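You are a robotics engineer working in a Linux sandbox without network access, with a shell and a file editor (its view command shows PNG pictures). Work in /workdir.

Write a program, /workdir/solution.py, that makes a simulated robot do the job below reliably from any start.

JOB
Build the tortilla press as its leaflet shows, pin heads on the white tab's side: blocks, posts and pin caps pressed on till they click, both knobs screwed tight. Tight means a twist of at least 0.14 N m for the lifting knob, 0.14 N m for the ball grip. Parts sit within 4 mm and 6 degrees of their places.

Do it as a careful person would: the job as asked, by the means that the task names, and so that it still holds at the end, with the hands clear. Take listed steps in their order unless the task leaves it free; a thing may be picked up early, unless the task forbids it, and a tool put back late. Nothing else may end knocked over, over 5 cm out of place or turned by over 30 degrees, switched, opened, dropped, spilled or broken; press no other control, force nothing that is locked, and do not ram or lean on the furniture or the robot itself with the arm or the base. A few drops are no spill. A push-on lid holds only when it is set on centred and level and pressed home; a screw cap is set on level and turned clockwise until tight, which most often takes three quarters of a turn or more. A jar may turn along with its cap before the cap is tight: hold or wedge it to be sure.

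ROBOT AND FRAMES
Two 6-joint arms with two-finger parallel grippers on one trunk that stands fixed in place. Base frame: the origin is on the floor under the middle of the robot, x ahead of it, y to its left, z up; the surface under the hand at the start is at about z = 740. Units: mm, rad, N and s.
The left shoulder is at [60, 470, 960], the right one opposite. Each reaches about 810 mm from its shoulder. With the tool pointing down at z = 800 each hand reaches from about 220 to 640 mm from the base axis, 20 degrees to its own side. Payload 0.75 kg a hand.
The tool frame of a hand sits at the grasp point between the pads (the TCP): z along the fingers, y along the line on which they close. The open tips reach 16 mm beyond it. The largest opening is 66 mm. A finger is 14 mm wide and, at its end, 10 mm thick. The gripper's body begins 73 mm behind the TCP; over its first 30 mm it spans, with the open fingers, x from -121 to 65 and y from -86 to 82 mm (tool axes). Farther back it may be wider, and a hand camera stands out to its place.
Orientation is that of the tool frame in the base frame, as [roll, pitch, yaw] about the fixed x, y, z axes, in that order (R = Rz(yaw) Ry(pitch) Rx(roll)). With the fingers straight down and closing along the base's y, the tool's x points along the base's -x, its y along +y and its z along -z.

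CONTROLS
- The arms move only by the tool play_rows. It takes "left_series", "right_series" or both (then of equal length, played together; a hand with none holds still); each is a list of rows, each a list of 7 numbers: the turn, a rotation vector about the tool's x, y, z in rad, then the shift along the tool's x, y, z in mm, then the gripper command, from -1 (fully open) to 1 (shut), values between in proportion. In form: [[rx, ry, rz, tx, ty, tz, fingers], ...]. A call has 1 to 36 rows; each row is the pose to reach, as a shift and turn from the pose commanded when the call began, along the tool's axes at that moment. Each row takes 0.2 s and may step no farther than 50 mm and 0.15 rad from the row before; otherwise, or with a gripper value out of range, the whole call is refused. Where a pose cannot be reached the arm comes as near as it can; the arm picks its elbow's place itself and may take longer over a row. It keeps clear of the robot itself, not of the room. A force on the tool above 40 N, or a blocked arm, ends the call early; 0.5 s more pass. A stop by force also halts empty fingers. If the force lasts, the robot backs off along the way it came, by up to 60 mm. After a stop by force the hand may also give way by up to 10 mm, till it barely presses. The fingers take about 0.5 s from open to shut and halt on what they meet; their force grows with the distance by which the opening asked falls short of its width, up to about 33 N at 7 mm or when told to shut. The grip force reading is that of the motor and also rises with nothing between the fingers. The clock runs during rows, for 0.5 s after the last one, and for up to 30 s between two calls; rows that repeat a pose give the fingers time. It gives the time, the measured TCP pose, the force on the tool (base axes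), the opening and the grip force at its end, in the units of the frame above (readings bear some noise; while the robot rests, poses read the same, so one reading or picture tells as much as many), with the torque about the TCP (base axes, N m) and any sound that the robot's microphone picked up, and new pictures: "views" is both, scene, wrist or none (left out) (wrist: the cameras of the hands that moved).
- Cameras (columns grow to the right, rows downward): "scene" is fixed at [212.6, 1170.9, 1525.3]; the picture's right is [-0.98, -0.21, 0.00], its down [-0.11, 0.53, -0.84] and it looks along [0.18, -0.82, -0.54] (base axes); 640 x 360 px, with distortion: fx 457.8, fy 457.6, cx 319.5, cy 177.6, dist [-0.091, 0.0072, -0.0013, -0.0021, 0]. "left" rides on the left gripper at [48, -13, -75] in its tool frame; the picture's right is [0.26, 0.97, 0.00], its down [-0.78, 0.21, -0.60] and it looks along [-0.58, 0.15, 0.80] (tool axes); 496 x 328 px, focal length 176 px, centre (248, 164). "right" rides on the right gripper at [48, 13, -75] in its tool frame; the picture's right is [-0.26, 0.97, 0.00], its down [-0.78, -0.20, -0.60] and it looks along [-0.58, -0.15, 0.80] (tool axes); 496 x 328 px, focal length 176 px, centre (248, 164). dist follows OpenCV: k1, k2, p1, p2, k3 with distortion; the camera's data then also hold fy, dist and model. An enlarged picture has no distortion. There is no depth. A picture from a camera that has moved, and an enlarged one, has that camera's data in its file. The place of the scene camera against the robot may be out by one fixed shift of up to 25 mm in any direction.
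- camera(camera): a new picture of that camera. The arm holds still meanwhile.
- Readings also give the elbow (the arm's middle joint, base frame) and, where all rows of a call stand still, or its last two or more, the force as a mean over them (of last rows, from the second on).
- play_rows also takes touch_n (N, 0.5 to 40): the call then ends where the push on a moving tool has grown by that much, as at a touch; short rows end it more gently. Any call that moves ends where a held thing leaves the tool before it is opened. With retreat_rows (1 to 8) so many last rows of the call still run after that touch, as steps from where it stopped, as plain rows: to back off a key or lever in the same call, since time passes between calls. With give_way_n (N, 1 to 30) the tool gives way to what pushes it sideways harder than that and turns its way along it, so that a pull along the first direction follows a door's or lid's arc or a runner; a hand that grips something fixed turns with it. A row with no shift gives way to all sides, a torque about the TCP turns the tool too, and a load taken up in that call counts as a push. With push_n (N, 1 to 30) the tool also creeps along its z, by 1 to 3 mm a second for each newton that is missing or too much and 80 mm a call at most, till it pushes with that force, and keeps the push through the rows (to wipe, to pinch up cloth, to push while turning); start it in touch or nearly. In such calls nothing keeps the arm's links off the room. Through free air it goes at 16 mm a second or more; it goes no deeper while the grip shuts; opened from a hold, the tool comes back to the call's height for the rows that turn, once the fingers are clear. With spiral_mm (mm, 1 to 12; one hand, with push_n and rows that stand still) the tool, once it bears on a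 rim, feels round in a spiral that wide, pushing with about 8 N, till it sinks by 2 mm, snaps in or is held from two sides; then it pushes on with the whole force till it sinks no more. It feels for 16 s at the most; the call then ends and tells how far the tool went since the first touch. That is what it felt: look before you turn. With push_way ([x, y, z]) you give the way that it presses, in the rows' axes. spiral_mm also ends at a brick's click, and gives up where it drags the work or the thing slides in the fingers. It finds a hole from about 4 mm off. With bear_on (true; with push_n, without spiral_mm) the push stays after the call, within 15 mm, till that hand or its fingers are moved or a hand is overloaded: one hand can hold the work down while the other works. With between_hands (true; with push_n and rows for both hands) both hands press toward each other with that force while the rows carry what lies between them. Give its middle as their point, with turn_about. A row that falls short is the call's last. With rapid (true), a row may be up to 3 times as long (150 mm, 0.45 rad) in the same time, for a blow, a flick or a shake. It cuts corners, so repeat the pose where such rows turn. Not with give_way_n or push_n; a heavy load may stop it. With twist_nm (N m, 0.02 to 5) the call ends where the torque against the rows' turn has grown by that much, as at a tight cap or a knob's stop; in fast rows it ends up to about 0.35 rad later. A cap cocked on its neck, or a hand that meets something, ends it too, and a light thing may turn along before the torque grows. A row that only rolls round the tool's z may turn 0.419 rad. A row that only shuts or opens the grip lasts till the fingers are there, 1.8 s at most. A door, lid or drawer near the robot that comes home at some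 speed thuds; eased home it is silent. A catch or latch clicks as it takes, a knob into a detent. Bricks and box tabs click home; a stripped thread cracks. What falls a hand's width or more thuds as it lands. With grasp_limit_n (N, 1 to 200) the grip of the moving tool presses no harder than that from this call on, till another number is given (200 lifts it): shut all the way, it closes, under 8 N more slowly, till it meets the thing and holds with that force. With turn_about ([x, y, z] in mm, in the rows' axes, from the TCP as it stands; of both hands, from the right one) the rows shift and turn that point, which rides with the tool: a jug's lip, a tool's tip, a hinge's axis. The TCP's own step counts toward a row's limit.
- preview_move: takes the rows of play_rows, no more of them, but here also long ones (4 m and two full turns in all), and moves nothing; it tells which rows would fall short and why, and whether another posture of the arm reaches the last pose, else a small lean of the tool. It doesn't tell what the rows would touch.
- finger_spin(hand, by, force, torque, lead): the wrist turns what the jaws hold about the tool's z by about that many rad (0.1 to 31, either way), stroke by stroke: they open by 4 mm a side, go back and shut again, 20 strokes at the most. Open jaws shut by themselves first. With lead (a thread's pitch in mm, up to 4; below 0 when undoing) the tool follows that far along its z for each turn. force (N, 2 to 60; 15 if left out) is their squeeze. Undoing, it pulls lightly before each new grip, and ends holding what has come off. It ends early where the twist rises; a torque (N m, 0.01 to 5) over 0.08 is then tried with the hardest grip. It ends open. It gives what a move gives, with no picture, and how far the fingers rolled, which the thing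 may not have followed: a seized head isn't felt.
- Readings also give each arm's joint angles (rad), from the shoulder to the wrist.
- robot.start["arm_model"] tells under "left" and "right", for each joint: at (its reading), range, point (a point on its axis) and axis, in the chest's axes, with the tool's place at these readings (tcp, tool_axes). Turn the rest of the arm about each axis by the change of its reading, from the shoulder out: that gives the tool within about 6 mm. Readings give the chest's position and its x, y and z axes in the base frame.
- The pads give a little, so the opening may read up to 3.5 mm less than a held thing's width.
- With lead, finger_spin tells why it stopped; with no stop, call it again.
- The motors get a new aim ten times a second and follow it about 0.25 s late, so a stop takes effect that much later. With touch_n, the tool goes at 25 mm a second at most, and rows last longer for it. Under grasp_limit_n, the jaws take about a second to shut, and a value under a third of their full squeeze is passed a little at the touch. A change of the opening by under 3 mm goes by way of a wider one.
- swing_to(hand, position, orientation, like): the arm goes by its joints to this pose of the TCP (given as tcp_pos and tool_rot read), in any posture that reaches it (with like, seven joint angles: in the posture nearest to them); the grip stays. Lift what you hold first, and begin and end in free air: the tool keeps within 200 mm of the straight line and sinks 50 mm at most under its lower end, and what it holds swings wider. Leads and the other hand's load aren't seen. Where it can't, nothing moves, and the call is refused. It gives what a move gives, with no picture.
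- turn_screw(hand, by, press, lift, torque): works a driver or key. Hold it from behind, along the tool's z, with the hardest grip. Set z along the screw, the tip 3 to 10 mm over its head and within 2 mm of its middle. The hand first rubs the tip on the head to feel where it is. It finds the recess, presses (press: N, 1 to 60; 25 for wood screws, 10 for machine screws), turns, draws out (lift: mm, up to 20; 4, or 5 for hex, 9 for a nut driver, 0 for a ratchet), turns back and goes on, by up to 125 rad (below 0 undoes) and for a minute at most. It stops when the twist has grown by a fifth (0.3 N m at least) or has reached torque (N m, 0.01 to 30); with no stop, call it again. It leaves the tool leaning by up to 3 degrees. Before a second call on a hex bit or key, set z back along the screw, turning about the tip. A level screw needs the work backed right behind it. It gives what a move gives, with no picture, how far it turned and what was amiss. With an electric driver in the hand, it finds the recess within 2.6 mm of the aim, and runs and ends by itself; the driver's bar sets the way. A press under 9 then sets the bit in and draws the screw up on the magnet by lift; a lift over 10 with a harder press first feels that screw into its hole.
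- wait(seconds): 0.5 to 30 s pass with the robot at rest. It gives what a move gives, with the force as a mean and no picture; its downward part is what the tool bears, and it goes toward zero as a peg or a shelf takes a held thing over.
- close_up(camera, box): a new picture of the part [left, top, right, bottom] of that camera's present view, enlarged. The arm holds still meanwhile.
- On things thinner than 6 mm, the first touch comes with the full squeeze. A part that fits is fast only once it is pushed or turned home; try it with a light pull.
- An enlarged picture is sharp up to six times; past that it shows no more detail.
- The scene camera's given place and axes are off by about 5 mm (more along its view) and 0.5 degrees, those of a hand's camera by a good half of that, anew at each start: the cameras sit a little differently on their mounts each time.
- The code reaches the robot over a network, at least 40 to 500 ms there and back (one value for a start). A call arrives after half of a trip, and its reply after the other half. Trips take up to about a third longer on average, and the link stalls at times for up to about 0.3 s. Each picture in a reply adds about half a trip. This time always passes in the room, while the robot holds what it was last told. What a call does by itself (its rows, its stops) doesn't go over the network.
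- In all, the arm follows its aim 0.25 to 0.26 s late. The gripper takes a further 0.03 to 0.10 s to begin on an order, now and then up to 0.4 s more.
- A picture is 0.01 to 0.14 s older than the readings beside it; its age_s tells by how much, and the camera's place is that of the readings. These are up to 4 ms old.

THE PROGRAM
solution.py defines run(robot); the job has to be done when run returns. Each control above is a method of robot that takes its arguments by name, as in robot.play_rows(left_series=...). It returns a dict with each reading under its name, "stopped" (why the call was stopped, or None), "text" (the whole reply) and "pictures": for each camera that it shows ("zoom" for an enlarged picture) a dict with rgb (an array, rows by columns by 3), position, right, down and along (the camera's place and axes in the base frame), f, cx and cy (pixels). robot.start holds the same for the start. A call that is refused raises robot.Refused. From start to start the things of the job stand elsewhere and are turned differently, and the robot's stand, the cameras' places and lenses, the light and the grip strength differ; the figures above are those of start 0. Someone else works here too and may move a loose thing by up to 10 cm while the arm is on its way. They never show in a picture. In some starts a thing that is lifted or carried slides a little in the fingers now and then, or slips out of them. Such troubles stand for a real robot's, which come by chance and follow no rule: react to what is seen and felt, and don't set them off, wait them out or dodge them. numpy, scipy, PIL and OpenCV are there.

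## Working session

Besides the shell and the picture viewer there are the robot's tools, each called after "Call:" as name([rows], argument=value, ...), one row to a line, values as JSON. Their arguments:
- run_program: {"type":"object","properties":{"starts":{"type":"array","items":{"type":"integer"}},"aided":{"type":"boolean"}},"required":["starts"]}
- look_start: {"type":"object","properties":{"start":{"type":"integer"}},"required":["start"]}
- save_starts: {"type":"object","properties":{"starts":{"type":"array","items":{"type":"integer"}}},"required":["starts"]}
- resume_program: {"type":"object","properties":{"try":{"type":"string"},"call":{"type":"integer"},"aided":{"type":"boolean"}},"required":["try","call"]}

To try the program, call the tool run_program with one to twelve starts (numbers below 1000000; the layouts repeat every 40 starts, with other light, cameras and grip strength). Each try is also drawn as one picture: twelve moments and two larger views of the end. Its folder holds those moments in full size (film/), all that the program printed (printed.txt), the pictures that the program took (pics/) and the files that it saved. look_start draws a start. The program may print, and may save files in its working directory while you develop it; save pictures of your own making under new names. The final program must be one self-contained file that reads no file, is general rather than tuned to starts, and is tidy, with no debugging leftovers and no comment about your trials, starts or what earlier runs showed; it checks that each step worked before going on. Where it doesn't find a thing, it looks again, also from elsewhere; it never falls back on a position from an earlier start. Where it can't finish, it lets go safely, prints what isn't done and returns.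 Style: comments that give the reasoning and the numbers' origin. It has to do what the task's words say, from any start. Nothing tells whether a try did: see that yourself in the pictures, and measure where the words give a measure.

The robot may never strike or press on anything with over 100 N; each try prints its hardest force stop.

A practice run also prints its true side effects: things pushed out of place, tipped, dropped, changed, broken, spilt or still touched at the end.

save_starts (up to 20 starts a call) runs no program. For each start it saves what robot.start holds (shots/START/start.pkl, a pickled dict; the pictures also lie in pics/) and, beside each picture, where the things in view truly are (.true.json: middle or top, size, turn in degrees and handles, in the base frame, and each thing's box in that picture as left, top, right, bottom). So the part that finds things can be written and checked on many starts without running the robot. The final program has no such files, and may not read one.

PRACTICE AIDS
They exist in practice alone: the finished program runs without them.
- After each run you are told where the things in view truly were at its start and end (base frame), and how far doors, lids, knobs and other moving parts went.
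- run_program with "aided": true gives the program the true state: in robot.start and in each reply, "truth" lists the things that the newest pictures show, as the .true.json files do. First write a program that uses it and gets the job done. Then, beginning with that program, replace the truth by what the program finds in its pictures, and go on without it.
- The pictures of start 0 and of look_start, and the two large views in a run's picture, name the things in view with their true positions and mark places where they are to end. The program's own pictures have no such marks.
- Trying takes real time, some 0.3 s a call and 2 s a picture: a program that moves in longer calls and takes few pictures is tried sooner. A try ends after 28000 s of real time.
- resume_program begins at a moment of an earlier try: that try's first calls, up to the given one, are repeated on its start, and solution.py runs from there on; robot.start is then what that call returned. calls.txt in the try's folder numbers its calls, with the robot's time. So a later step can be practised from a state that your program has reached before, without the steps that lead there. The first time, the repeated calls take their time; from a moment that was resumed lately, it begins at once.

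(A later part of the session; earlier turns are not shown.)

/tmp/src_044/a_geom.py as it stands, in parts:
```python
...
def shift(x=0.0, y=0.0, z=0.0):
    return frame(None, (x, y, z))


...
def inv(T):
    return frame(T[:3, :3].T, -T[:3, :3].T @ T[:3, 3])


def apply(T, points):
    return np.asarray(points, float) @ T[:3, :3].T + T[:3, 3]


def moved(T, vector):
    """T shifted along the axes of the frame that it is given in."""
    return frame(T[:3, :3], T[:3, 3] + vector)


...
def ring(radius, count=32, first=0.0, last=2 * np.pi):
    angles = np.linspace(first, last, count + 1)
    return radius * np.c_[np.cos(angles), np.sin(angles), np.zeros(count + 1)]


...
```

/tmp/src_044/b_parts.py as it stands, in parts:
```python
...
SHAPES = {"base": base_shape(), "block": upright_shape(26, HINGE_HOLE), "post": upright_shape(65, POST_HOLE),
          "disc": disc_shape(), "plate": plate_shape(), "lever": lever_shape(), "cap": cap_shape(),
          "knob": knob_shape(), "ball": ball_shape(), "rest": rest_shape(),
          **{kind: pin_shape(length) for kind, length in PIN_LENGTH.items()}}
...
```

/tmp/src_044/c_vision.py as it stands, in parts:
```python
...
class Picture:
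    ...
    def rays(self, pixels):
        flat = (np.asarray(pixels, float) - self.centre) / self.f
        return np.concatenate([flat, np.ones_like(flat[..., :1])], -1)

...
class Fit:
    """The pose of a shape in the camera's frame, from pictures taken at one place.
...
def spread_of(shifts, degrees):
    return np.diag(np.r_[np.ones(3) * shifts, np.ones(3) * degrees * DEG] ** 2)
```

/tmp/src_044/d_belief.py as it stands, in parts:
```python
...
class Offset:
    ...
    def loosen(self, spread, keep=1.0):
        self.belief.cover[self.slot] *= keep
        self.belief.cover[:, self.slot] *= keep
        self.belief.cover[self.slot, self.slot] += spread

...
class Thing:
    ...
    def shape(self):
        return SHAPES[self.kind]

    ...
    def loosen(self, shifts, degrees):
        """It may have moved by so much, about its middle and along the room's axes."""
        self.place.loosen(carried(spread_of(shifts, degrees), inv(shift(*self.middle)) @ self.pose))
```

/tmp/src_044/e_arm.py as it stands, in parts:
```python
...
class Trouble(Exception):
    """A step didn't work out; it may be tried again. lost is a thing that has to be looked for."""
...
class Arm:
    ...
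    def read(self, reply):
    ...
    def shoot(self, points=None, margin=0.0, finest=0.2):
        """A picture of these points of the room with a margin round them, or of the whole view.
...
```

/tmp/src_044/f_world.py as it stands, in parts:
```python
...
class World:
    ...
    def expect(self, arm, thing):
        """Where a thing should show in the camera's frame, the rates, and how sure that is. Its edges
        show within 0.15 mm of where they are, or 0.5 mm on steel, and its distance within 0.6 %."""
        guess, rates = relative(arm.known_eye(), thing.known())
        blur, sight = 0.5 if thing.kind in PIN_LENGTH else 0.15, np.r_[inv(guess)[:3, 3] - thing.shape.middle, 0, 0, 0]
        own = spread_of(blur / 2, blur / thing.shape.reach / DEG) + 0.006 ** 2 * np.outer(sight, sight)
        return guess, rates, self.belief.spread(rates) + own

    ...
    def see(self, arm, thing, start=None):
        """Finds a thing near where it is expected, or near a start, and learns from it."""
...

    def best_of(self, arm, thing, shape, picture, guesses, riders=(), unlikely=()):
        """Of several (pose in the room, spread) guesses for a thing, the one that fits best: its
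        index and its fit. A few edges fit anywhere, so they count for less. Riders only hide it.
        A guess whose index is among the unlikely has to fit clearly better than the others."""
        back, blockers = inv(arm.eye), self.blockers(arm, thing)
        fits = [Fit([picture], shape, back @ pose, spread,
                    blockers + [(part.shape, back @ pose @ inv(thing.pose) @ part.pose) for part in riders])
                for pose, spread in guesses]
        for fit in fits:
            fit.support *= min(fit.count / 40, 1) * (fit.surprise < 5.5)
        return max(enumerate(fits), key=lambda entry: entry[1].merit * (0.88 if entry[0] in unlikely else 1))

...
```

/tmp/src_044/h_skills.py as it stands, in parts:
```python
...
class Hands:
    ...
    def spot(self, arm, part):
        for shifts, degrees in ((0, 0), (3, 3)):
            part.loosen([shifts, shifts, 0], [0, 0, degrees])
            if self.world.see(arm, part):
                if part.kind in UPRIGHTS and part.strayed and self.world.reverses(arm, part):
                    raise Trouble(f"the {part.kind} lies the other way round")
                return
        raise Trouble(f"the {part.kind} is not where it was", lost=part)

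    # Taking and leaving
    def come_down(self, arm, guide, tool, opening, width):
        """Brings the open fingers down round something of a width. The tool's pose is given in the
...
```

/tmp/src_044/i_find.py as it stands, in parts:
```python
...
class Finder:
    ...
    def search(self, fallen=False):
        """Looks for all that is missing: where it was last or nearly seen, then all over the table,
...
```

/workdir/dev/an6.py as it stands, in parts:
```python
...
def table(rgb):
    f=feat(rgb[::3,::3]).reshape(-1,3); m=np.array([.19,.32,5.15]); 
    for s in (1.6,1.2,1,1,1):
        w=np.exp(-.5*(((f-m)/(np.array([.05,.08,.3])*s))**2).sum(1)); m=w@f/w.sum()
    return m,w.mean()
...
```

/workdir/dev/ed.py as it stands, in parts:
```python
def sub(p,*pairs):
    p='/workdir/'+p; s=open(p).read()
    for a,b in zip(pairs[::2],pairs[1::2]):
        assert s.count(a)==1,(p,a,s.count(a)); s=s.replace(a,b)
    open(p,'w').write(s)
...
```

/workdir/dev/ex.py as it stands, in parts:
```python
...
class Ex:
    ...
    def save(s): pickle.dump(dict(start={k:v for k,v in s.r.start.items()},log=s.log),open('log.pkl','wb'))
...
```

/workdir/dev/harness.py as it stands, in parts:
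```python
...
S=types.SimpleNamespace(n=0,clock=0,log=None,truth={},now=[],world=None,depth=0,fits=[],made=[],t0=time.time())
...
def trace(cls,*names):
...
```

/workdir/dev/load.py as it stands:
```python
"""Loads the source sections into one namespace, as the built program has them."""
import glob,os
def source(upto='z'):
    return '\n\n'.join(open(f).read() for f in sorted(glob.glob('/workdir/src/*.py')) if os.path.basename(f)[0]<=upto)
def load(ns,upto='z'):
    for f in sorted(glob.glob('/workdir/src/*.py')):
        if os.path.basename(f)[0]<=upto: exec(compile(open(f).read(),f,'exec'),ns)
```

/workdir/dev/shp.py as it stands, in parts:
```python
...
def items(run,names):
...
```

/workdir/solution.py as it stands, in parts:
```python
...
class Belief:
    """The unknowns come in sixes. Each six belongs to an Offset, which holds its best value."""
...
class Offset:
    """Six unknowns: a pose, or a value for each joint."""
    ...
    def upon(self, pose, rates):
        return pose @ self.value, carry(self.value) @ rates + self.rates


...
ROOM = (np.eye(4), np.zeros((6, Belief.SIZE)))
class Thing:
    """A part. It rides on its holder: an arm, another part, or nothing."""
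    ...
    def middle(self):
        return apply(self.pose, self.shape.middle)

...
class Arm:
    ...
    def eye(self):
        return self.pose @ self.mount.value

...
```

View /workdir/runs/044_start35/film.png

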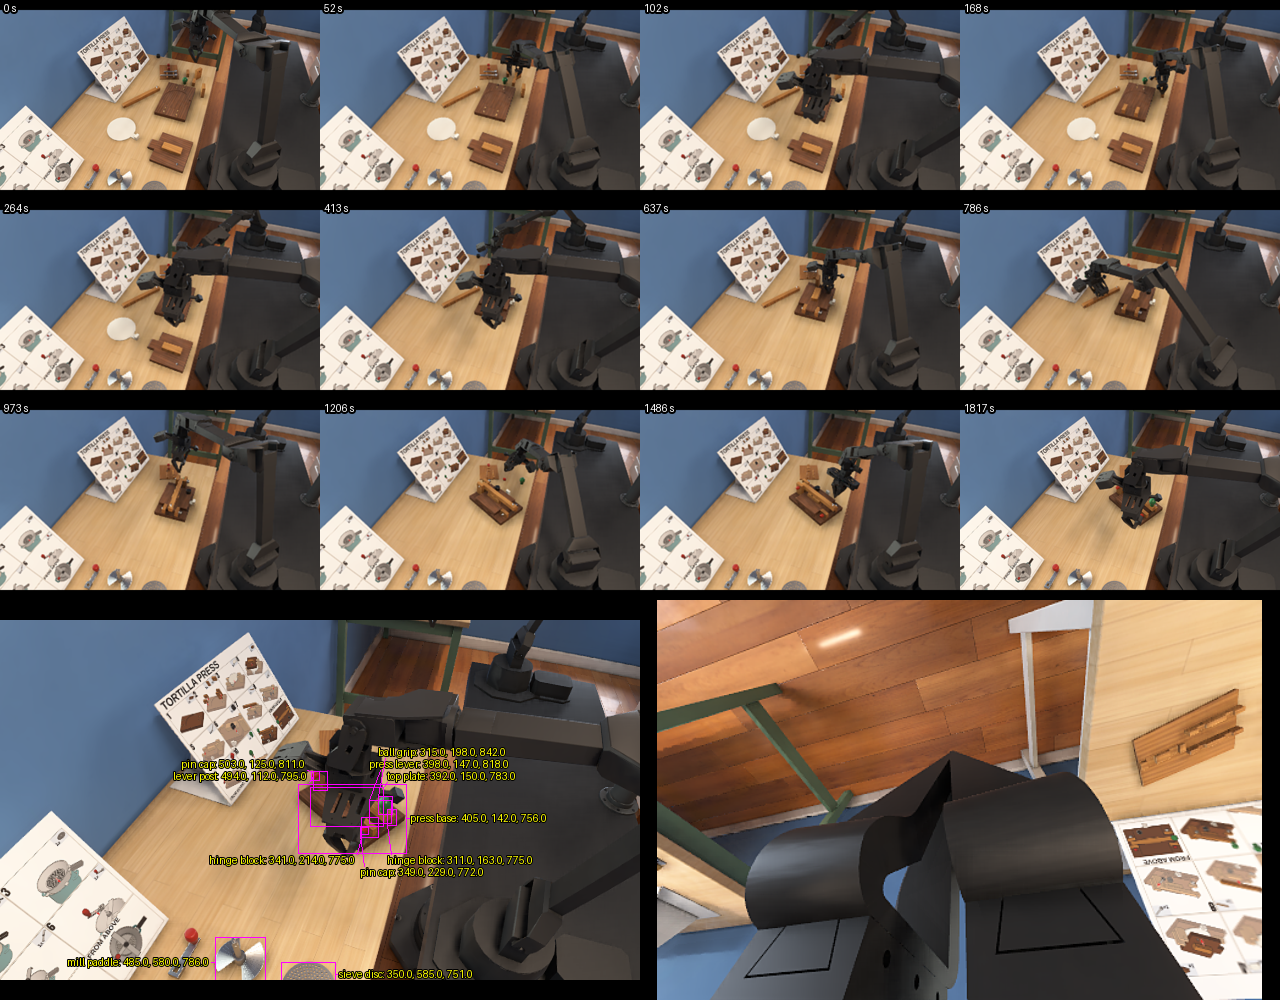

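```bash
cd /workdir; python3 - <<'E'
import sys
sys.path.insert(0,'dev')
from ed import *
sub('src/h_skills.py',
"""                return
        raise Trouble(f"the {part.kind} is not where it was", lost=part)

    # Taking and leaving""",
"""                return
        # Its neighbours may be in the way of the grip there, so the step is planned anew.
        if not part.holder and self.world.see_nearby(arm, part):
            raise Trouble(f"the {part.kind} stands a little off its place")
        raise Trouble(f"the {part.kind} is not where it was", lost=part)

    # Taking and leaving""")
sub('src/f_world.py',
"""    def best_of(self, arm,""",
"""    def see_nearby(self, arm, thing):
        \"\"\"The two arms may disagree by 25 mm about a place on the table. Searches that far round a
        thing; as in any wide search, only a full fit counts.\"\"\"
        spread = self.expect(arm, thing)[2]
        guesses = [(moved(thing.pose, step), spread) for step in (*ring(11, 6)[1:], *ring(22, 12)[1:])]
        _, fit = self.best_of(arm, thing, thing.shape, arm.shoot(apply(thing.pose, thing.shape.corners), 30), guesses)
        if fit.support < 0.76:
            return False
        thing.loosen([12, 12, 0], 0)
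        thing.strayed = True
        return self.see(arm, thing, start=arm.eye @ fit.pose)

    def best_of(self, arm,""")
E
cat > /tmp/t33.py <<'E'
import sys,json,time
sys.path[:0]=['/workdir/dev','/workdir']
import numpy as np, load
from PIL import Image
P={}; load.load(P); globals().update(P)
np.set_printoptions(precision=1,suppress=True)
for n in (562,575,587,600,613,625,567):
    f=f'runs/044_start33/pics/{n}_zoom'; d=json.load(open(f+'.json')); d['rgb']=np.array(Image.open(f+'.png').convert('RGB'))
    p=Picture(d); ray=p.read[:3,:3]@p.rays([p.width/2,p.height/2]); c=p.read[:3,3]+ray*(750-p.read[2,3])/ray[2]
    sh=SHAPES['knob']; pose=shift(*(c-sh.middle)); sp=spread_of([3.3,3.3,2],[1,1,4]); t=time.time()
    fits=[Fit([p],sh,inv(p.read)@moved(pose,s),sp) for s in (*ring(11,6)[1:],*ring(22,12)[1:])]
    for x in fits: x.support*=min(x.count/40,1)*(x.surprise<5.5)
    b=max(fits,key=lambda x:x.merit)
    print(n,c,'->',apply(p.read@b.pose,sh.middle),round(b.support,2),sorted(round(x.support,2) for x in fits)[::-1][:10],round(time.time()-t,1))
E
python3 /tmp/t33.py
python3 - <<'E'
import glob
from PIL import Image,ImageDraw
W=Image.new('RGB',(5*372,2*250))
for i,s in enumerate([30,31,32,34,35,36,37,38,39]):
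    fs=sorted(glob.glob(f'/workdir/runs/044_start{s}/pics/*_zoom.png'),key=lambda f:int(f.split('/')[-1].split('_')[0]))
    im=Image.open(fs[-3]).convert('RGB'); im.thumbnail((370,248)); ImageDraw.Draw(im).text((2,2),str(s),fill=(255,255,0)); W.paste(im,((i%5)*372,(i//5)*250))
W.save('/tmp/ends.png')
E
```

```text
562 [313.3 -23.5 750. ] -> [331.9 -21.4 752.3] 0.77 [0.77, 0.77, 0.77, 0.76, 0.23, 0.21, 0.13, 0.12, 0.12, 0.12] 0.3
575 [309.7 -23.7 750. ] -> [329.8 -22.9 752.5] 0.71 [0.71, 0.71, 0.71, 0.7, 0.63, 0.12, 0.1, 0.09, 0.08, 0.07] 0.3
587 [311.8 -21.4 750. ] -> [330.9 -20.4 752.3] 0.79 [0.8, 0.79, 0.79, 0.79, 0.2, 0.13, 0.13, 0.13, 0.12, 0.1] 0.3
600 [311.7 -21.1 750. ] -> [330.9 -20.6 752.4] 0.8 [0.8, 0.8, 0.8, 0.8, 0.19, 0.16, 0.14, 0.13, 0.12, 0.12] 0.3
613 [309.7 -24.  750. ] -> [329.7 -22.9 752.7] 0.71 [0.71, 0.71, 0.71, 0.7, 0.64, 0.11, 0.1, 0.09, 0.08, 0.07] 0.3
625 [312.  -21.4 750. ] -> [331.1 -20.9 752.2] 0.79 [0.79, 0.79, 0.79, 0.79, 0.21, 0.2, 0.17, 0.16, 0.16, 0.12] 0.2
567 [337.4 -16.5 750. ] -> [338.3 -17.1 747.6] 0.73 [0.73, 0.73, 0.73, 0.73, 0.72, 0.72, 0.19, 0.16, 0.16, 0.14] 0.3
```

View /tmp/ends.png

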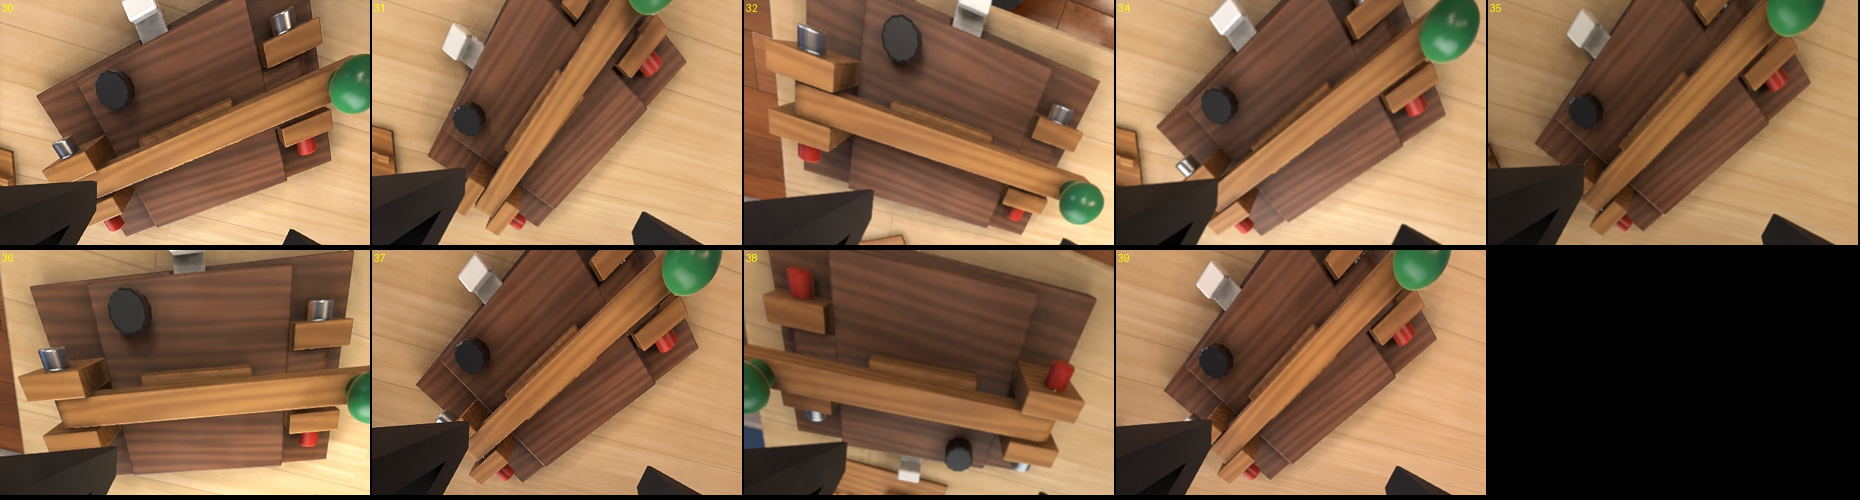

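```bash
cd /workdir; python3 - <<'E'
import sys
sys.path.insert(0,'dev')
from ed import *
sub('src/f_world.py',
"""        thing; as in any wide search, only a full fit counts.\"\"\"""",
"""        thing. With so many guesses, a fit needs more support than usual.\"\"\"""")
sub('src/f_world.py',"""        if fit.support < 0.76:
            return False
        thing.loosen([12""","""        if fit.support < 0.68:
            return False
        thing.loosen([12""")
E
python3 dev/build.py final; diff /tmp/solution_044.py solution.py; sed -n 325,345p src/h_skills.py; sed -n 183,193p src/k_job.py; grep -n "def see\b\|def see(\|best_of\|World\." dev/mock.py | head; (python3 dev/mock.py 21) 2>&1 | tail -3
```

```text
1346a1347,1358
>     def see_nearby(self, arm, thing):
>         """The two arms may disagree by 25 mm about a place on the table. Searches that far round a
>         thing. With so many guesses, a fit needs more support than usual."""
>         spread = self.expect(arm, thing)[2]
>         guesses = [(moved(thing.pose, step), spread) for step in (*ring(11, 6)[1:], *ring(22, 12)[1:])]
>         _, fit = self.best_of(arm, thing, thing.shape, arm.shoot(apply(thing.pose, thing.shape.corners), 30), guesses)
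>         if fit.support < 0.68:
>             return False
>         thing.loosen([12, 12, 0], 0)
>         thing.strayed = True
>         return self.see(arm, thing, start=arm.eye @ fit.pose)
> 
1995a2008,2010
>         # Its neighbours may be in the way of the grip there, so the step is planned anew.
>         if not part.holder and self.world.see_nearby(arm, part):
>             raise Trouble(f"the {part.kind} stands a little off its place")
            if abs(off) < 0.9:
                break
            arm.creep(fitting.tool(-1.5), -np.sign(off) * (fitting.host.pose @ fitting.seat)[:3, 0], fitting.nose)
        self.leave(fitting)

    def leave(self, fitting):
        self.let_go(fitting.arm, fitting.host)
        self.inspect(fitting.arm, fitting.part, fitting.part.place.value)

    def inspect(self, arm, part, pose):
        """Looks from above, past the open fingers, at a part that was left in a pose on the press."""
        lay(part, pose)
        self.rise(arm)
        arm.opening = OPEN
        self.rise(arm)
        self.see_work(arm, part.holder, touched=True)
        self.spot(arm, part)

    def centre(self, part, take, slide):
        """Brings the fingers down where they would hold the plate or the lever if it lay straight.
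        Shut lightly, they swing it there. Then they slide it along the press by so many mm."""
            if popped and not self.clicks_short():
                break
        if popped or not self.clicks_short():
            unexplained, link.clicks = self.clicks_short(), len(self.uprights) + len(self.caps)
            self.pressed, arm = not popped, self.review()
            for cap in self.caps.values() if unexplained else ():
                hands.spot(arm, cap)

    # The parts
    def loose(self, kind):
        """The parts of a kind that are not on the press yet, the nearest first."""
36:    World.see=lambda *a,**k:True; World.find_fingers=lambda *a:True
corner [ 227. -197.] base [386. 165.]
The tortilla press is built.
21 504 1081 cpu 46
```

```bash
cd /workdir; python3 - <<'E'
import glob,re,collections,numpy as np,sys
D=collections.defaultdict(list)
for f in glob.glob('runs/04[123]_start*/trace.txt'):
    prev=''
    for l in open(f):
        m=re.search(r'fit ([a-z ]+) ok sup ([\d.]+) sur [\d.]+ det ([\d.]+)',l)
        if m and ('spot' in prev): D[m[1]].append((float(m[2]),float(m[3])))
        prev=l
for k,v in D.items(): print(k,len(v),np.percentile(v,[5,25,50],axis=0).T.round(2).tolist())
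sys.path[:0]=['dev']
import load; P={}; load.load(P); print({k:round(s.reach) for k,s in P['SHAPES'].items()})
E
grep -c spot runs/043_start131/trace.txt; grep "fit lever\|fit plate\|fit disc" runs/043_start131/trace.txt | cut -c1-75 | head -30
```

```text
{'base': 137, 'block': 23, 'post': 37, 'disc': 81, 'plate': 109, 'lever': 114, 'cap': 10, 'knob': 16, 'ball': 22, 'rest': 86, 'long pin': 50, 'short pin': 39}
0
  15   12.9 fit plate best 0/3 sup 0.83 sur 1.3 det 0.70 n 400 d [ 1.3 -0.2
  16   12.9 fit plate ok sup 0.83 sur 1.5 det 0.71 n 400 d [-0.1  0.3  0.6]
  17   12.9 fit lever best 1/2 sup 0.89 sur 4.0 det 0.73 n 245 d [-6.6  5.6
  18   12.9 fit lever ok sup 0.91 sur 4.6 det 0.74 n 385 d [ -0.6   0.6 -10
  76   82.8  fit disc best 0/3 sup 0.80 sur 1.5 det 0.57 n 337 d [-0.  -0.5
  77   82.8  fit disc ok sup 0.80 sur 1.5 det 0.56 n 377 d [0.1 0.1 2.3] [ 
 220  331.8  fit disc ok sup 0.76 sur 2.3 det 0.68 n 205 d [1.9 1.6 2.1] [ 
 222  334.8  fit disc ok sup 0.77 sur 1.1 det 0.62 n 221 d [-0.4 -0.3  0.7]
 228  345.6 fit disc ok sup 0.66 sur 1.1 det 0.43 n 134 d [0.4 0.3 1.3] [ 0
 231  350.4  fit disc ok sup 0.76 sur 0.5 det 0.51 n 138 d [-0.1 -0.3  0.1]
 235  356.5  fit disc ok sup 0.77 sur 0.3 det 0.49 n 140 d [-0.  -0.2  0.1]
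 243  371.1 fit disc ok sup 0.88 sur 0.8 det 0.71 n 225 d [-0.5 -0.5  0.2] 
 245  376.7  fit plate ok sup 0.91 sur 1.6 det 0.88 n 336 d [0.8 0.6 1.5] [
 247  379.8  fit plate ok sup 0.89 sur 0.8 det 0.85 n 340 d [0.4 0.  0.2] [
 252  388.3 fit plate ok sup 0.91 sur 0.9 det 0.86 n 292 d [0.5 0.4 0.4] [ 
 255  392.0  fit plate ok sup 0.86 sur 1.2 det 0.80 n 296 d [ 0.1 -0.1 -0.1
 258  395.6  fit plate ok sup 0.87 sur 1.1 det 0.79 n 300 d [-0.1 -0.1 -0.2
 264  408.1  fit plate ok sup 0.86 sur 3.2 det 0.80 n 302 d [-2.5 -0.2 -0.4
 267  411.1  fit plate ok sup 0.87 sur 0.9 det 0.81 n 316 d [-0.5 -0.  -0.1
 275  428.2  fit plate ok sup 0.85 sur 0.1 det 0.81 n 311 d [-0. -0.  0.] [
 282  438.6  fit plate ok sup 0.81 sur 2.5 det 0.75 n 348 d [ 0.   0.1 -0.7
 285  473.4   fit plate ok sup 0.85 sur 0.7 det 0.79 n 396 d [-0.5  0.4 -0.
 388  651.7  fit plate ok sup 0.83 sur 0.8 det 0.76 n 400 d [ 0.4  0.6 -0.8
 401  677.0  fit plate ok sup 0.73 sur 4.4 det 0.70 n 318 d [-0.3  0.2 -0. 
 405  681.4  fit plate ok sup 0.74 sur 3.1 det 0.72 n 280 d [-0.  -0.1  0. 
 414  696.6  fit plate ok sup 0.73 sur 1.5 det 0.74 n 256 d [-0.6  0.  -0.5
 418  700.1  fit plate ok sup 0.73 sur 2.1 det 0.73 n 274 d [-0.3  0.3 -0.1
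 427  715.2  fit plate ok sup 0.71 sur 1.0 det 0.76 n 257 d [-0.4  0.3 -0.1
 431  718.7  fit plate ok sup 0.74 sur 1.5 det 0.74 n 274 d [-0.  -0.1 -0.2
 440  733.8  fit plate ok sup 0.75 sur 0.9 det 0.75 n 267 d [-0.5  0.3 -0.2
```

```bash
cd /workdir; python3 - <<'E'
import sys
sys.path.insert(0,'dev')
from ed import *
sub('src/f_world.py',"""        if fit.support < 0.68:
            return False
        thing.loosen([12""","""        # A long part's sides also fit where it is shifted lengthwise, so its details have to fit too.
        if fit.support < 0.68 or thing.shape.reach > 50 and fit.details < 0.5:
            return False
        thing.loosen([12""")
E
python3 dev/build.py final; python3 -c "import ast;ast.parse(open('solution.py').read())"; cat > /tmp/t33b.py <<'E'
# exercise World.see_nearby itself on a saved picture, with a stand-in arm
import sys,json,types
sys.path[:0]=['/workdir']
import numpy as np, solution as S
from PIL import Image
f='runs/044_start33/pics/587_zoom'; d=json.load(open(f+'.json')); d['rgb']=np.array(Image.open(f+'.png').convert('RGB'))
p=S.Picture(d); w=S.World.__new__(S.World); w.belief=S.Belief(); w.blockers=lambda *a:[]
o=S.Offset(w.belief,np.eye(4),S.spread_of(1.5,0.5))
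arm=types.SimpleNamespace(eye=p.read,lens=p,load=None,shoot=lambda *a:p,known_eye=lambda:o.upon(p.read,S.ROOM[1]))
k=S.Thing(w.belief,'knob',S.shift(*(np.array([311.8,-21.4,750])-S.SHAPES['knob'].middle)),S.spread_of([3,3,1],[1,1,3]))
print(w.see(arm,k),w.see_nearby(arm,k),k.middle.round(1),w.see(arm,k))
E
python3 /tmp/t33b.py; cp solution.py /tmp/solution_045.py
```

```text
False True [331.3 -19.6 750.6] True
```

Call:
run_program(starts=[320,324,328,332,336,340,345,349,353,357])

```text
start 320: the program ran to its end; ended at 1774 s after 956 calls; force stops 0; side effects: none; picture: runs/045_start320/film.png
truly, at the start (base frame, mm): press base middle [390.0, 134.0, 756.0], turned -94.0 degrees; pressing disc middle [525.0, 363.0, 751.0], turned -85.0 degrees; top plate middle [347.0, 360.0, 759.0], turned 88.0 degrees; press lever middle [555.0, 131.0, 756.0], turned -101.0 degrees; long pin middle [533.0, -49.0, 758.0], turned 90.0 degrees; short pin middle [522.0, -83.0, 758.0], turned 90.0 degrees; hinge block middle [651.0, -144.0, 753.0], turned -23.0 degrees; hinge block middle [449.0, -32.0, 753.0], turned 87.0 degrees; lever post middle [401.0, -62.0, 773.0], turned -91.0 degrees; lever post middle [306.0, -100.0, 773.0], turned 25.0 degrees; pin cap middle [529.0, -116.0, 757.0], turned 90.0 degrees; pin cap middle [529.0, -150.0, 757.0], turned 90.0 degrees; lifting knob middle [358.0, -156.0, 750.0], turned 95.0 degrees; ball grip middle [429.0, -183.0, 759.0], turned 23.0 degrees; pin rest middle [529.0, -99.0, 748.0], turned -90.0 degrees; tortilla press leaflet middle [764.0, 203.0, 873.0], turned -94.0 degrees
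truly, at the end (base frame, mm): press base middle [396.0, 111.0, 756.0], turned -44.0 degrees; pressing disc middle [386.0, 99.0, 770.0], turned -45.0 degrees; top plate middle [386.0, 122.0, 783.0], turned -44.0 degrees; press lever middle [387.0, 118.0, 818.0], turned -43.0 degrees; long pin middle [329.0, 173.0, 772.0], turned 137.0 degrees; short pin middle [461.0, 47.0, 811.0], turned 136.0 degrees; hinge block middle [309.0, 153.0, 775.0], turned 136.0 degrees; hinge block middle [351.0, 196.0, 775.0], turned -44.0 degrees; lever post middle [476.0, 61.0, 795.0], turned -44.0 degrees; lever post middle [450.0, 34.0, 795.0], turned 137.0 degrees; pin cap middle [362.0, 208.0, 772.0], turned 137.0 degrees; lifting knob middle [390.0, 45.0, 792.0], turned -110.0 degrees; ball grip middle [317.0, 185.0, 842.0], turned 19.0 degrees; sieve disc middle [350.0, 585.0, 751.0], turned 90.0 degrees; mill paddle middle [485.0, 580.0, 786.0], turned 120.0 degrees; thumb nut middle [505.0, 670.0, 749.0], turned 90.0 degrees
The tortilla press is built.

start 324: the program ran to its end; ended at 2978 s after 1927 calls; force stops 0; side effects: none; picture: runs/045_start324/film.png
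truly, at the start (base frame, mm): press base middle [428.0, 129.0, 756.0], turned 93.0 degrees; pressing disc middle [561.0, 402.0, 751.0], turned 178.0 degrees; top plate middle [363.0, 374.0, 759.0], turned -80.0 degrees; press lever middle [573.0, 167.0, 756.0], turned -89.0 degrees; long pin middle [501.0, -53.0, 758.0], turned 84.0 degrees; short pin middle [487.0, -85.0, 758.0], turned 84.0 degrees; hinge block middle [371.0, -109.0, 753.0], turned -17.0 degrees; hinge block middle [300.0, -56.0, 753.0], turned -57.0 degrees; lever post middle [619.0, -29.0, 773.0], turned -113.0 degrees; lever post middle [601.0, -198.0, 773.0], turned 90.0 degrees; pin cap middle [490.0, -119.0, 757.0], turned 84.0 degrees; pin cap middle [486.0, -153.0, 757.0], turned 84.0 degrees; lifting knob middle [292.0, 2.0, 750.0], turned 50.0 degrees; ball grip middle [361.0, -193.0, 759.0], turned 118.0 degrees; pin rest middle [492.0, -102.0, 748.0], turned -96.0 degrees
truly, at the end (base frame, mm): press base middle [403.0, 54.0, 756.0], turned 51.0 degrees; pressing disc middle [416.0, 44.0, 770.0], turned 52.0 degrees; top plate middle [392.0, 42.0, 783.0], turned 51.0 degrees; press lever middle [486.0, 145.0, 786.0], turned 64.0 degrees; long pin middle [346.0, -18.0, 772.0], turned -129.0 degrees; short pin middle [529.0, 233.0, 759.0], turned 65.0 degrees; hinge block middle [369.0, -36.0, 775.0], turned -129.0 degrees; hinge block middle [322.0, 2.0, 775.0], turned -129.0 degrees; lever post middle [503.0, 225.0, 760.0], turned -4.0 degrees; lever post middle [537.0, 209.0, 760.0], turned 167.0 degrees; pin cap middle [309.0, 12.0, 772.0], turned -129.0 degrees; pin cap middle [496.0, 248.0, 759.0], turned 65.0 degrees; lifting knob middle [468.0, 53.0, 792.0], turned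 -73.0 degrees; ball grip middle [448.0, 63.0, 830.0], turned 52.0 degrees; sieve disc middle [350.0, 585.0, 751.0], turned 90.0 degrees; mill paddle middle [485.0, 580.0, 786.0], turned 120.0 degrees
lay the disc in: the disc is not where it was
push the long pin in: the base is not where it was
make sure of the blocks and posts: something is in the hand's way
make sure of the blocks and posts: something is in the hand's way
make sure of the blocks and posts: something is in the hand's way
make sure of the blocks and posts: something is in the hand's way
make sure of the blocks and posts: something is in the hand's way
make sure of the blocks and posts: the cap is not where it was
make sure of the blocks and posts: the base is not where it was
make sure of the blocks and posts: the base is not where it was
make sure of the blocks and posts: the base is not where it was
make sure of the blocks and posts: the base is not where it was
set plate and lever straight: the base is not where it was
set plate and lever straight: the fingers missed the lever
set plate and lever straight: the fingers missed the lever
set plate and lever straight: the fingers missed the lever
set plate and lever straight: the fingers missed the lever
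set plate and lever straight: the fingers missed the lever
set plate and lever straight: the fingers missed the lever
set plate and lever straight: the fingers missed the lever
set plate and lever straight: the fingers missed the lever
set plate and lever straight: the fingers missed the lever
set plate and lever straight: the fingers missed the lever
set plate and lever straight: the fingers missed the lever
Not done: set plate and lever straight

start 328: the program ran to its end; ended at 1819 s after 1047 calls; force stops 0; side effects: none; picture: runs/045_start328/film.png
truly, at the start (base frame, mm): press base middle [357.0, 122.0, 756.0], turned 90.0 degrees; pressing disc middle [536.0, 365.0, 751.0], turned 7.0 degrees; top plate middle [355.0, 385.0, 759.0], turned -84.0 degrees; press lever middle [571.0, 105.0, 756.0], turned -96.0 degrees; long pin middle [549.0, -49.0, 758.0], turned 96.0 degrees; short pin middle [542.0, -84.0, 758.0], turned 96.0 degrees; hinge block middle [319.0, -148.0, 753.0], turned 45.0 degrees; hinge block middle [427.0, -186.0, 753.0], turned -180.0 degrees; lever post middle [482.0, 51.0, 773.0], turned -104.0 degrees; lever post middle [434.0, -97.0, 773.0], turned -90.0 degrees; pin cap middle [552.0, -116.0, 757.0], turned 96.0 degrees; pin cap middle [556.0, -150.0, 757.0], turned 96.0 degrees; lifting knob middle [380.0, -80.0, 750.0], turned 34.0 degrees; ball grip middle [649.0, -183.0, 759.0], turned 100.0 degrees; pin rest middle [551.0, -99.0, 748.0], turned -84.0 degrees
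truly, at the end (base frame, mm): press base middle [358.0, 60.0, 756.0], turned 97.0 degrees; pressing disc middle [377.0, 62.0, 770.0], turned 97.0 degrees; top plate middle [360.0, 45.0, 783.0], turned 97.0 degrees; press lever middle [358.0, 50.0, 818.0], turned 97.0 degrees; long pin middle [371.0, -31.0, 772.0], turned -83.0 degrees; short pin middle [348.0, 152.0, 811.0], turned -83.0 degrees; hinge block middle [340.0, -35.0, 775.0], turned 97.0 degrees; hinge block middle [399.0, -28.0, 775.0], turned 98.0 degrees; lever post middle [328.0, 148.0, 795.0], turned -83.0 degrees; lever post middle [366.0, 153.0, 795.0], turned -83.0 degrees; pin cap middle [324.0, -37.0, 772.0], turned -83.0 degrees; pin cap middle [312.0, 147.0, 811.0], turned -83.0 degrees; lifting knob middle [404.0, 108.0, 792.0], turned 74.0 degrees; ball grip middle [369.0, -46.0, 842.0], turned 41.0 degrees; sieve disc middle [350.0, 585.0, 751.0], turned 90.0 degrees; mill paddle middle [485.0, 580.0, 786.0], turned 120.0 degrees
screw the lifting knob tight: the knob is not where it was
press cap 1 on: the press has slipped from between the hands
press cap 1 on: the base is not where it was
The tortilla press is built.

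start 332: the program ran to its end; ended at 1618 s after 993 calls; force stops 0; side effects: none; picture: runs/045_start332/film.png
truly, at the start (base frame, mm): press base middle [352.0, 48.0, 756.0], turned -92.0 degrees; pressing disc middle [499.0, 290.0, 751.0], turned -90.0 degrees; top plate middle [328.0, 335.0, 759.0], turned -88.0 degrees; press lever middle [494.0, 92.0, 756.0], turned -74.0 degrees; long pin middle [438.0, -115.0, 758.0], turned 97.0 degrees; short pin middle [431.0, -150.0, 758.0], turned 97.0 degrees; hinge block middle [570.0, -84.0, 753.0], turned 95.0 degrees; hinge block middle [337.0, -212.0, 753.0], turned -145.0 degrees; lever post middle [343.0, -129.0, 773.0], turned -99.0 degrees; lever post middle [273.0, -190.0, 773.0], turned -82.0 degrees; pin cap middle [442.0, -182.0, 757.0], turned 97.0 degrees; pin cap middle [446.0, -216.0, 757.0], turned 97.0 degrees; lifting knob middle [556.0, -236.0, 750.0], turned -11.0 degrees; ball grip middle [662.0, -153.0, 759.0], turned 102.0 degrees; pin rest middle [440.0, -165.0, 748.0], turned -83.0 degrees; tortilla press leaflet middle [719.0, 113.0, 873.0], turned -88.0 degrees
truly, at the end (base frame, mm): press base middle [351.0, 48.0, 756.0], turned -92.0 degrees; pressing disc middle [336.0, 48.0, 770.0], turned -92.0 degrees; top plate middle [351.0, 64.0, 783.0], turned -92.0 degrees; press lever middle [351.0, 59.0, 818.0], turned -92.0 degrees; long pin middle [352.0, 140.0, 772.0], turned 88.0 degrees; short pin middle [347.0, -44.0, 811.0], turned 88.0 degrees; hinge block middle [384.0, 139.0, 775.0], turned -92.0 degrees; hinge block middle [324.0, 141.0, 775.0], turned 89.0 degrees; lever post middle [368.0, -44.0, 795.0], turned 88.0 degrees; lever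 post middle [330.0, -43.0, 795.0], turned -92.0 degrees; pin cap middle [384.0, -45.0, 811.0], turned 88.0 degrees; pin cap middle [400.0, 139.0, 772.0], turned 88.0 degrees; lifting knob middle [297.0, 10.0, 792.0], turned 173.0 degrees; ball grip middle [354.0, 156.0, 842.0], turned 96.0 degrees; sieve disc middle [300.0, 535.0, 751.0], turned 90.0 degrees; mill paddle middle [435.0, 530.0, 786.0], turned 120.0 degrees
push the long pin in: a hand can't get to where it was sent
press cap 2 on: the cap doesn't click onto the long pin
The tortilla press is built.

start 336: the program ran to its end; ended at 1705 s after 910 calls; force stops 0; side effects: none; picture: runs/045_start336/film.png
truly, at the start (base frame, mm): press base middle [395.0, 215.0, 756.0], turned -90.0 degrees; pressing disc middle [555.0, 430.0, 751.0], turned -83.0 degrees; top plate middle [369.0, 482.0, 759.0], turned -96.0 degrees; press lever middle [567.0, 207.0, 756.0], turned -69.0 degrees; long pin middle [533.0, 31.0, 758.0], turned 108.0 degrees; short pin middle [533.0, -4.0, 758.0], turned 108.0 degrees; hinge block middle [303.0, 4.0, 753.0], turned 49.0 degrees; hinge block middle [428.0, 21.0, 753.0], turned 16.0 degrees; lever post middle [286.0, 303.0, 773.0], turned -86.0 degrees; lever post middle [422.0, -64.0, 773.0], turned -90.0 degrees; pin cap middle [550.0, -34.0, 757.0], turned 108.0 degrees; pin cap middle [561.0, -66.0, 757.0], turned 108.0 degrees; lifting knob middle [291.0, -100.0, 750.0], turned -74.0 degrees; ball grip middle [355.0, -73.0, 759.0], turned 141.0 degrees; pin rest middle [545.0, -18.0, 748.0], turned -72.0 degrees; tortilla press leaflet middle [767.0, 180.0, 873.0], turned -89.0 degrees
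truly, at the end (base frame, mm): press base middle [391.0, 113.0, 756.0], turned -49.0 degrees; pressing disc middle [379.0, 103.0, 770.0], turned -48.0 degrees; top plate middle [380.0, 125.0, 783.0], turned -49.0 degrees; press lever middle [383.0, 122.0, 818.0], turned -49.0 degrees; long pin middle [329.0, 182.0, 772.0], turned 132.0 degrees; short pin middle [450.0, 44.0, 811.0], turned 131.0 degrees; hinge block middle [307.0, 162.0, 775.0], turned 132.0 degrees; hinge block middle [352.0, 202.0, 775.0], turned -48.0 degrees; lever post middle [466.0, 57.0, 795.0], turned 131.0 degrees; lever post middle [437.0, 32.0, 795.0], turned 131.0 degrees; pin cap middle [364.0, 213.0, 772.0], turned 132.0 degrees; lifting knob middle [378.0, 48.0, 792.0], turned -47.0 degrees; ball grip middle [319.0, 196.0, 842.0], turned 101.0 degrees; sieve disc middle [350.0, 685.0, 751.0], turned 90.0 degrees; mill paddle middle [485.0, 680.0, 786.0], turned 120.0 degrees; mill crank middle [585.0, 709.0, 760.0], turned -90.0 degrees
The tortilla press is built.

start 340: the program ran to its end; ended at 1538 s after 1031 calls; force stops 0; side effects: none; picture: runs/045_start340/film.png
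truly, at the start (base frame, mm): press base middle [372.0, 111.0, 756.0], turned -81.0 degrees; pressing disc middle [530.0, 389.0, 751.0], turned 171.0 degrees; top plate middle [369.0, 340.0, 759.0], turned -90.0 degrees; press lever middle [545.0, 167.0, 756.0], turned -79.0 degrees; long pin middle [544.0, -64.0, 758.0], turned 89.0 degrees; short pin middle [532.0, -98.0, 758.0], turned 89.0 degrees; hinge block middle [327.0, -135.0, 753.0], turned 40.0 degrees; hinge block middle [417.0, -200.0, 753.0], turned -65.0 degrees; lever post middle [619.0, 51.0, 773.0], turned 18.0 degrees; lever post middle [499.0, -226.0, 773.0], turned -115.0 degrees; pin cap middle [539.0, -131.0, 757.0], turned 89.0 degrees; pin cap middle [538.0, -165.0, 757.0], turned 89.0 degrees; lifting knob middle [352.0, -79.0, 750.0], turned 160.0 degrees; ball grip middle [534.0, 6.0, 759.0], turned -24.0 degrees; pin rest middle [539.0, -114.0, 748.0], turned -91.0 degrees
truly, at the end (base frame, mm): press base middle [413.0, 110.0, 756.0], turned -41.0 degrees; pressing disc middle [403.0, 98.0, 770.0], turned -42.0 degrees; top plate middle [401.0, 121.0, 783.0], turned -41.0 degrees; press lever middle [405.0, 115.0, 818.0], turned -41.0 degrees; long pin middle [343.0, 170.0, 772.0], turned 140.0 degrees; short pin middle [481.0, 48.0, 811.0], turned 139.0 degrees; hinge block middle [364.0, 193.0, 775.0], turned -41.0 degrees; hinge block middle [324.0, 148.0, 775.0], turned -41.0 degrees; lever post middle [494.0, 63.0, 795.0], turned 140.0 degrees; lever post middle [469.0, 34.0, 795.0], turned -41.0 degrees; pin cap middle [505.0, 75.0, 811.0], turned 139.0 degrees; pin cap middle [374.0, 206.0, 772.0], turned 140.0 degrees; lifting knob middle [410.0, 45.0, 792.0], turned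 -58.0 degrees; ball grip middle [331.0, 179.0, 842.0], turned -85.0 degrees; sieve disc middle [350.0, 585.0, 751.0], turned 90.0 degrees; mill paddle middle [485.0, 580.0, 786.0], turned 120.0 degrees
The tortilla press is built.

start 345: the program ran to its end; ended at 1811 s after 1027 calls; force stops 0; side effects: none; picture: runs/045_start345/film.png
truly, at the start (base frame, mm): press base middle [440.0, 203.0, 756.0], turned 96.0 degrees; pressing disc middle [565.0, 481.0, 751.0], turned -87.0 degrees; top plate middle [374.0, 458.0, 759.0], turned 91.0 degrees; press lever middle [550.0, 218.0, 756.0], turned -90.0 degrees; long pin middle [537.0, 39.0, 758.0], turned 85.0 degrees; short pin middle [523.0, 6.0, 758.0], turned 85.0 degrees; hinge block middle [339.0, 57.0, 753.0], turned -177.0 degrees; hinge block middle [534.0, -116.0, 753.0], turned -14.0 degrees; lever post middle [408.0, -91.0, 773.0], turned -134.0 degrees; lever post middle [598.0, 138.0, 773.0], turned 40.0 degrees; pin cap middle [527.0, -28.0, 757.0], turned 85.0 degrees; pin cap middle [525.0, -62.0, 757.0], turned 85.0 degrees; lifting knob middle [347.0, -107.0, 750.0], turned -1.0 degrees; ball grip middle [331.0, -20.0, 759.0], turned -28.0 degrees; pin rest middle [529.0, -11.0, 748.0], turned -95.0 degrees; mill paddle middle [485.0, 680.0, 786.0], turned 120.0 degrees
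truly, at the end (base frame, mm): press base middle [370.0, 63.0, 756.0], turned 105.0 degrees; pressing disc middle [388.0, 67.0, 770.0], turned 104.0 degrees; top plate middle [375.0, 49.0, 783.0], turned 105.0 degrees; press lever middle [371.0, 53.0, 818.0], turned 105.0 degrees; long pin middle [395.0, -25.0, 772.0], turned -75.0 degrees; short pin middle [347.0, 153.0, 811.0], turned -75.0 degrees; hinge block middle [365.0, -34.0, 775.0], turned 105.0 degrees; hinge block middle [423.0, -18.0, 775.0], turned -75.0 degrees; lever post middle [365.0, 157.0, 795.0], turned 105.0 degrees; lever post middle [328.0, 147.0, 795.0], turned -75.0 degrees; pin cap middle [349.0, -37.0, 772.0], turned -75.0 degrees; pin cap middle [312.0, 143.0, 811.0], turned -75.0 degrees; lifting knob middle [411.0, 117.0, 792.0], turned 129.0 degrees; ball grip middle [396.0, -41.0, 842.0], turned -94.0 degrees; sieve disc middle [350.0, 685.0, 751.0], turned 90.0 degrees; mill paddle middle [485.0, 680.0, 786.0], turned 120.0 degrees
The tortilla press is built.

start 349: the program ran to its end; ended at 1809 s after 1078 calls; force stops 0; side effects: none; picture: runs/045_start349/film.png
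truly, at the start (base frame, mm): press base middle [425.0, 221.0, 756.0], turned -82.0 degrees; pressing disc middle [529.0, 442.0, 751.0], turned -89.0 degrees; top plate middle [353.0, 478.0, 759.0], turned -86.0 degrees; press lever middle [585.0, 209.0, 756.0], turned -77.0 degrees; long pin middle [547.0, 34.0, 758.0], turned 106.0 degrees; short pin middle [546.0, -1.0, 758.0], turned 107.0 degrees; hinge block middle [296.0, -68.0, 753.0], turned 95.0 degrees; hinge block middle [415.0, 29.0, 753.0], turned 117.0 degrees; lever post middle [300.0, -13.0, 773.0], turned -177.0 degrees; lever post middle [302.0, 50.0, 773.0], turned 101.0 degrees; lifting knob middle [355.0, -90.0, 750.0], turned 129.0 degrees; ball grip middle [356.0, 38.0, 759.0], turned 116.0 degrees
truly, at the end (base frame, mm): press base middle [392.0, 40.0, 756.0], turned -80.0 degrees; pressing disc middle [377.0, 38.0, 770.0], turned -80.0 degrees; top plate middle [390.0, 56.0, 783.0], turned -79.0 degrees; press lever middle [390.0, 52.0, 818.0], turned -80.0 degrees; long pin middle [374.0, 131.0, 772.0], turned 101.0 degrees; short pin middle [407.0, -50.0, 811.0], turned 100.0 degrees; hinge block middle [346.0, 125.0, 775.0], turned -80.0 degrees; hinge block middle [405.0, 136.0, 775.0], turned -79.0 degrees; lever post middle [390.0, -54.0, 795.0], turned 101.0 degrees; lever post middle [428.0, -47.0, 795.0], turned 100.0 degrees; pin cap middle [443.0, -43.0, 811.0], turned 100.0 degrees; pin cap middle [421.0, 140.0, 772.0], turned 101.0 degrees; lifting knob middle [349.0, -9.0, 792.0], turned -155.0 degrees; ball grip middle [373.0, 148.0, 842.0], turned -118.0 degrees; sieve disc middle [350.0, 685.0, 751.0], turned 90.0 degrees; mill paddle middle [485.0, 680.0, 786.0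], turned 120.0 degrees
press cap 2 on: the ball is not where it was
press cap 2 on: the press has slipped from between the hands
press cap 2 on: the base is not where it was
press cap 2 on: no hand can take the cap to its place
press cap 2 on: the rest is not where it was
The tortilla press is built.

start 353: the program ran to its end; ended at 1721 s after 944 calls; force stops 0; side effects: none; picture: runs/045_start353/film.png
truly, at the start (base frame, mm): press base middle [391.0, 18.0, 756.0], turned 0.0 degrees; pressing disc middle [526.0, 304.0, 751.0], turned 175.0 degrees; top plate middle [357.0, 329.0, 759.0], turned -95.0 degrees; press lever middle [576.0, 69.0, 756.0], turned -89.0 degrees; long pin middle [535.0, -93.0, 758.0], turned 90.0 degrees; short pin middle [524.0, -127.0, 758.0], turned 90.0 degrees; hinge block middle [604.0, -262.0, 753.0], turned -118.0 degrees; hinge block middle [442.0, -102.0, 753.0], turned 71.0 degrees; lever post middle [409.0, 144.0, 773.0], turned 14.0 degrees; lever post middle [677.0, -207.0, 773.0], turned -16.0 degrees; pin cap middle [531.0, -160.0, 757.0], turned 90.0 degrees; pin cap middle [532.0, -194.0, 757.0], turned 90.0 degrees; lifting knob middle [295.0, -163.0, 750.0], turned 138.0 degrees; ball grip middle [483.0, -248.0, 759.0], turned -166.0 degrees; pin rest middle [531.0, -143.0, 748.0], turned -90.0 degrees; tortilla press leaflet middle [743.0, 79.0, 873.0], turned -91.0 degrees
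truly, at the end (base frame, mm): press base middle [394.0, 16.0, 756.0], turned 1.0 degrees; pressing disc middle [394.0, -2.0, 770.0], turned 1.0 degrees; top plate middle [380.0, 15.0, 783.0], turned 1.0 degrees; press lever middle [383.0, 15.0, 818.0], turned 1.0 degrees; long pin middle [303.0, 14.0, 772.0], turned -179.0 degrees; short pin middle [486.0, 16.0, 811.0], turned -179.0 degrees; hinge block middle [302.0, -15.0, 775.0], turned -179.0 degrees; hinge block middle [302.0, 45.0, 775.0], turned 1.0 degrees; lever post middle [486.0, 36.0, 795.0], turned 0.0 degrees; lever post middle [486.0, -2.0, 795.0], turned 1.0 degrees; pin cap middle [302.0, 61.0, 772.0], turned -179.0 degrees; pin cap middle [485.0, 52.0, 811.0], turned -179.0 degrees; lifting knob middle [437.0, -36.0, 792.0], turned -154.0 degrees; ball grip middle [286.0, 14.0, 842.0], turned -117.0 degrees; sieve disc middle [350.0, 535.0, 751.0], turned 90.0 degrees; mill paddle middle [485.0, 530.0, 786.0], turned 120.0 degrees
lay the plate on: the plate can't be seen in the fingers
lay the plate on: the plate stands a little off its place
The tortilla press is built.

start 357: the program ran to its end; ended at 1846 s after 1015 calls; force stops 0; side effects: none; picture: runs/045_start357/film.png
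truly, at the start (base frame, mm): press base middle [379.0, 105.0, 756.0], turned -96.0 degrees; pressing disc middle [575.0, 413.0, 751.0], turned 100.0 degrees; top plate middle [366.0, 398.0, 759.0], turned -79.0 degrees; press lever middle [565.0, 92.0, 756.0], turned -95.0 degrees; long pin middle [528.0, -58.0, 758.0], turned 90.0 degrees; short pin middle [518.0, -92.0, 758.0], turned 90.0 degrees; hinge block middle [520.0, -216.0, 753.0], turned -34.0 degrees; hinge block middle [335.0, -186.0, 753.0], turned -13.0 degrees; lever post middle [330.0, -127.0, 773.0], turned -81.0 degrees; lever post middle [360.0, -66.0, 773.0], turned 171.0 degrees; pin cap middle [525.0, -125.0, 757.0], turned 90.0 degrees; pin cap middle [525.0, -159.0, 757.0], turned 90.0 degrees; lifting knob middle [610.0, -90.0, 750.0], turned -79.0 degrees; ball grip middle [510.0, -1.0, 759.0], turned 92.0 degrees; pin rest middle [525.0, -108.0, 748.0], turned -90.0 degrees
truly, at the end (base frame, mm): press base middle [427.0, 164.0, 756.0], turned -37.0 degrees; pressing disc middle [418.0, 151.0, 770.0], turned -37.0 degrees; top plate middle [415.0, 173.0, 783.0], turned -37.0 degrees; press lever middle [419.0, 168.0, 818.0], turned -37.0 degrees; long pin middle [352.0, 217.0, 772.0], turned 144.0 degrees; short pin middle [500.0, 107.0, 811.0], turned 143.0 degrees; hinge block middle [335.0, 195.0, 775.0], turned -36.0 degrees; hinge block middle [371.0, 243.0, 775.0], turned -36.0 degrees; lever post middle [489.0, 93.0, 795.0], turned 143.0 degrees; lever post middle [512.0, 124.0, 795.0], turned 144.0 degrees; pin cap middle [522.0, 136.0, 811.0], turned 143.0 degrees; pin cap middle [380.0, 255.0, 772.0], turned 144.0 degrees; lifting knob middle [428.0, 97.0, 792.0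], turned -11.0 degrees; ball grip middle [341.0, 227.0, 842.0], turned -41.0 degrees; sieve disc middle [350.0, 585.0, 751.0], turned 90.0 degrees; mill paddle middle [485.0, 580.0, 786.0], turned 120.0 degrees
The tortilla press is built.
```

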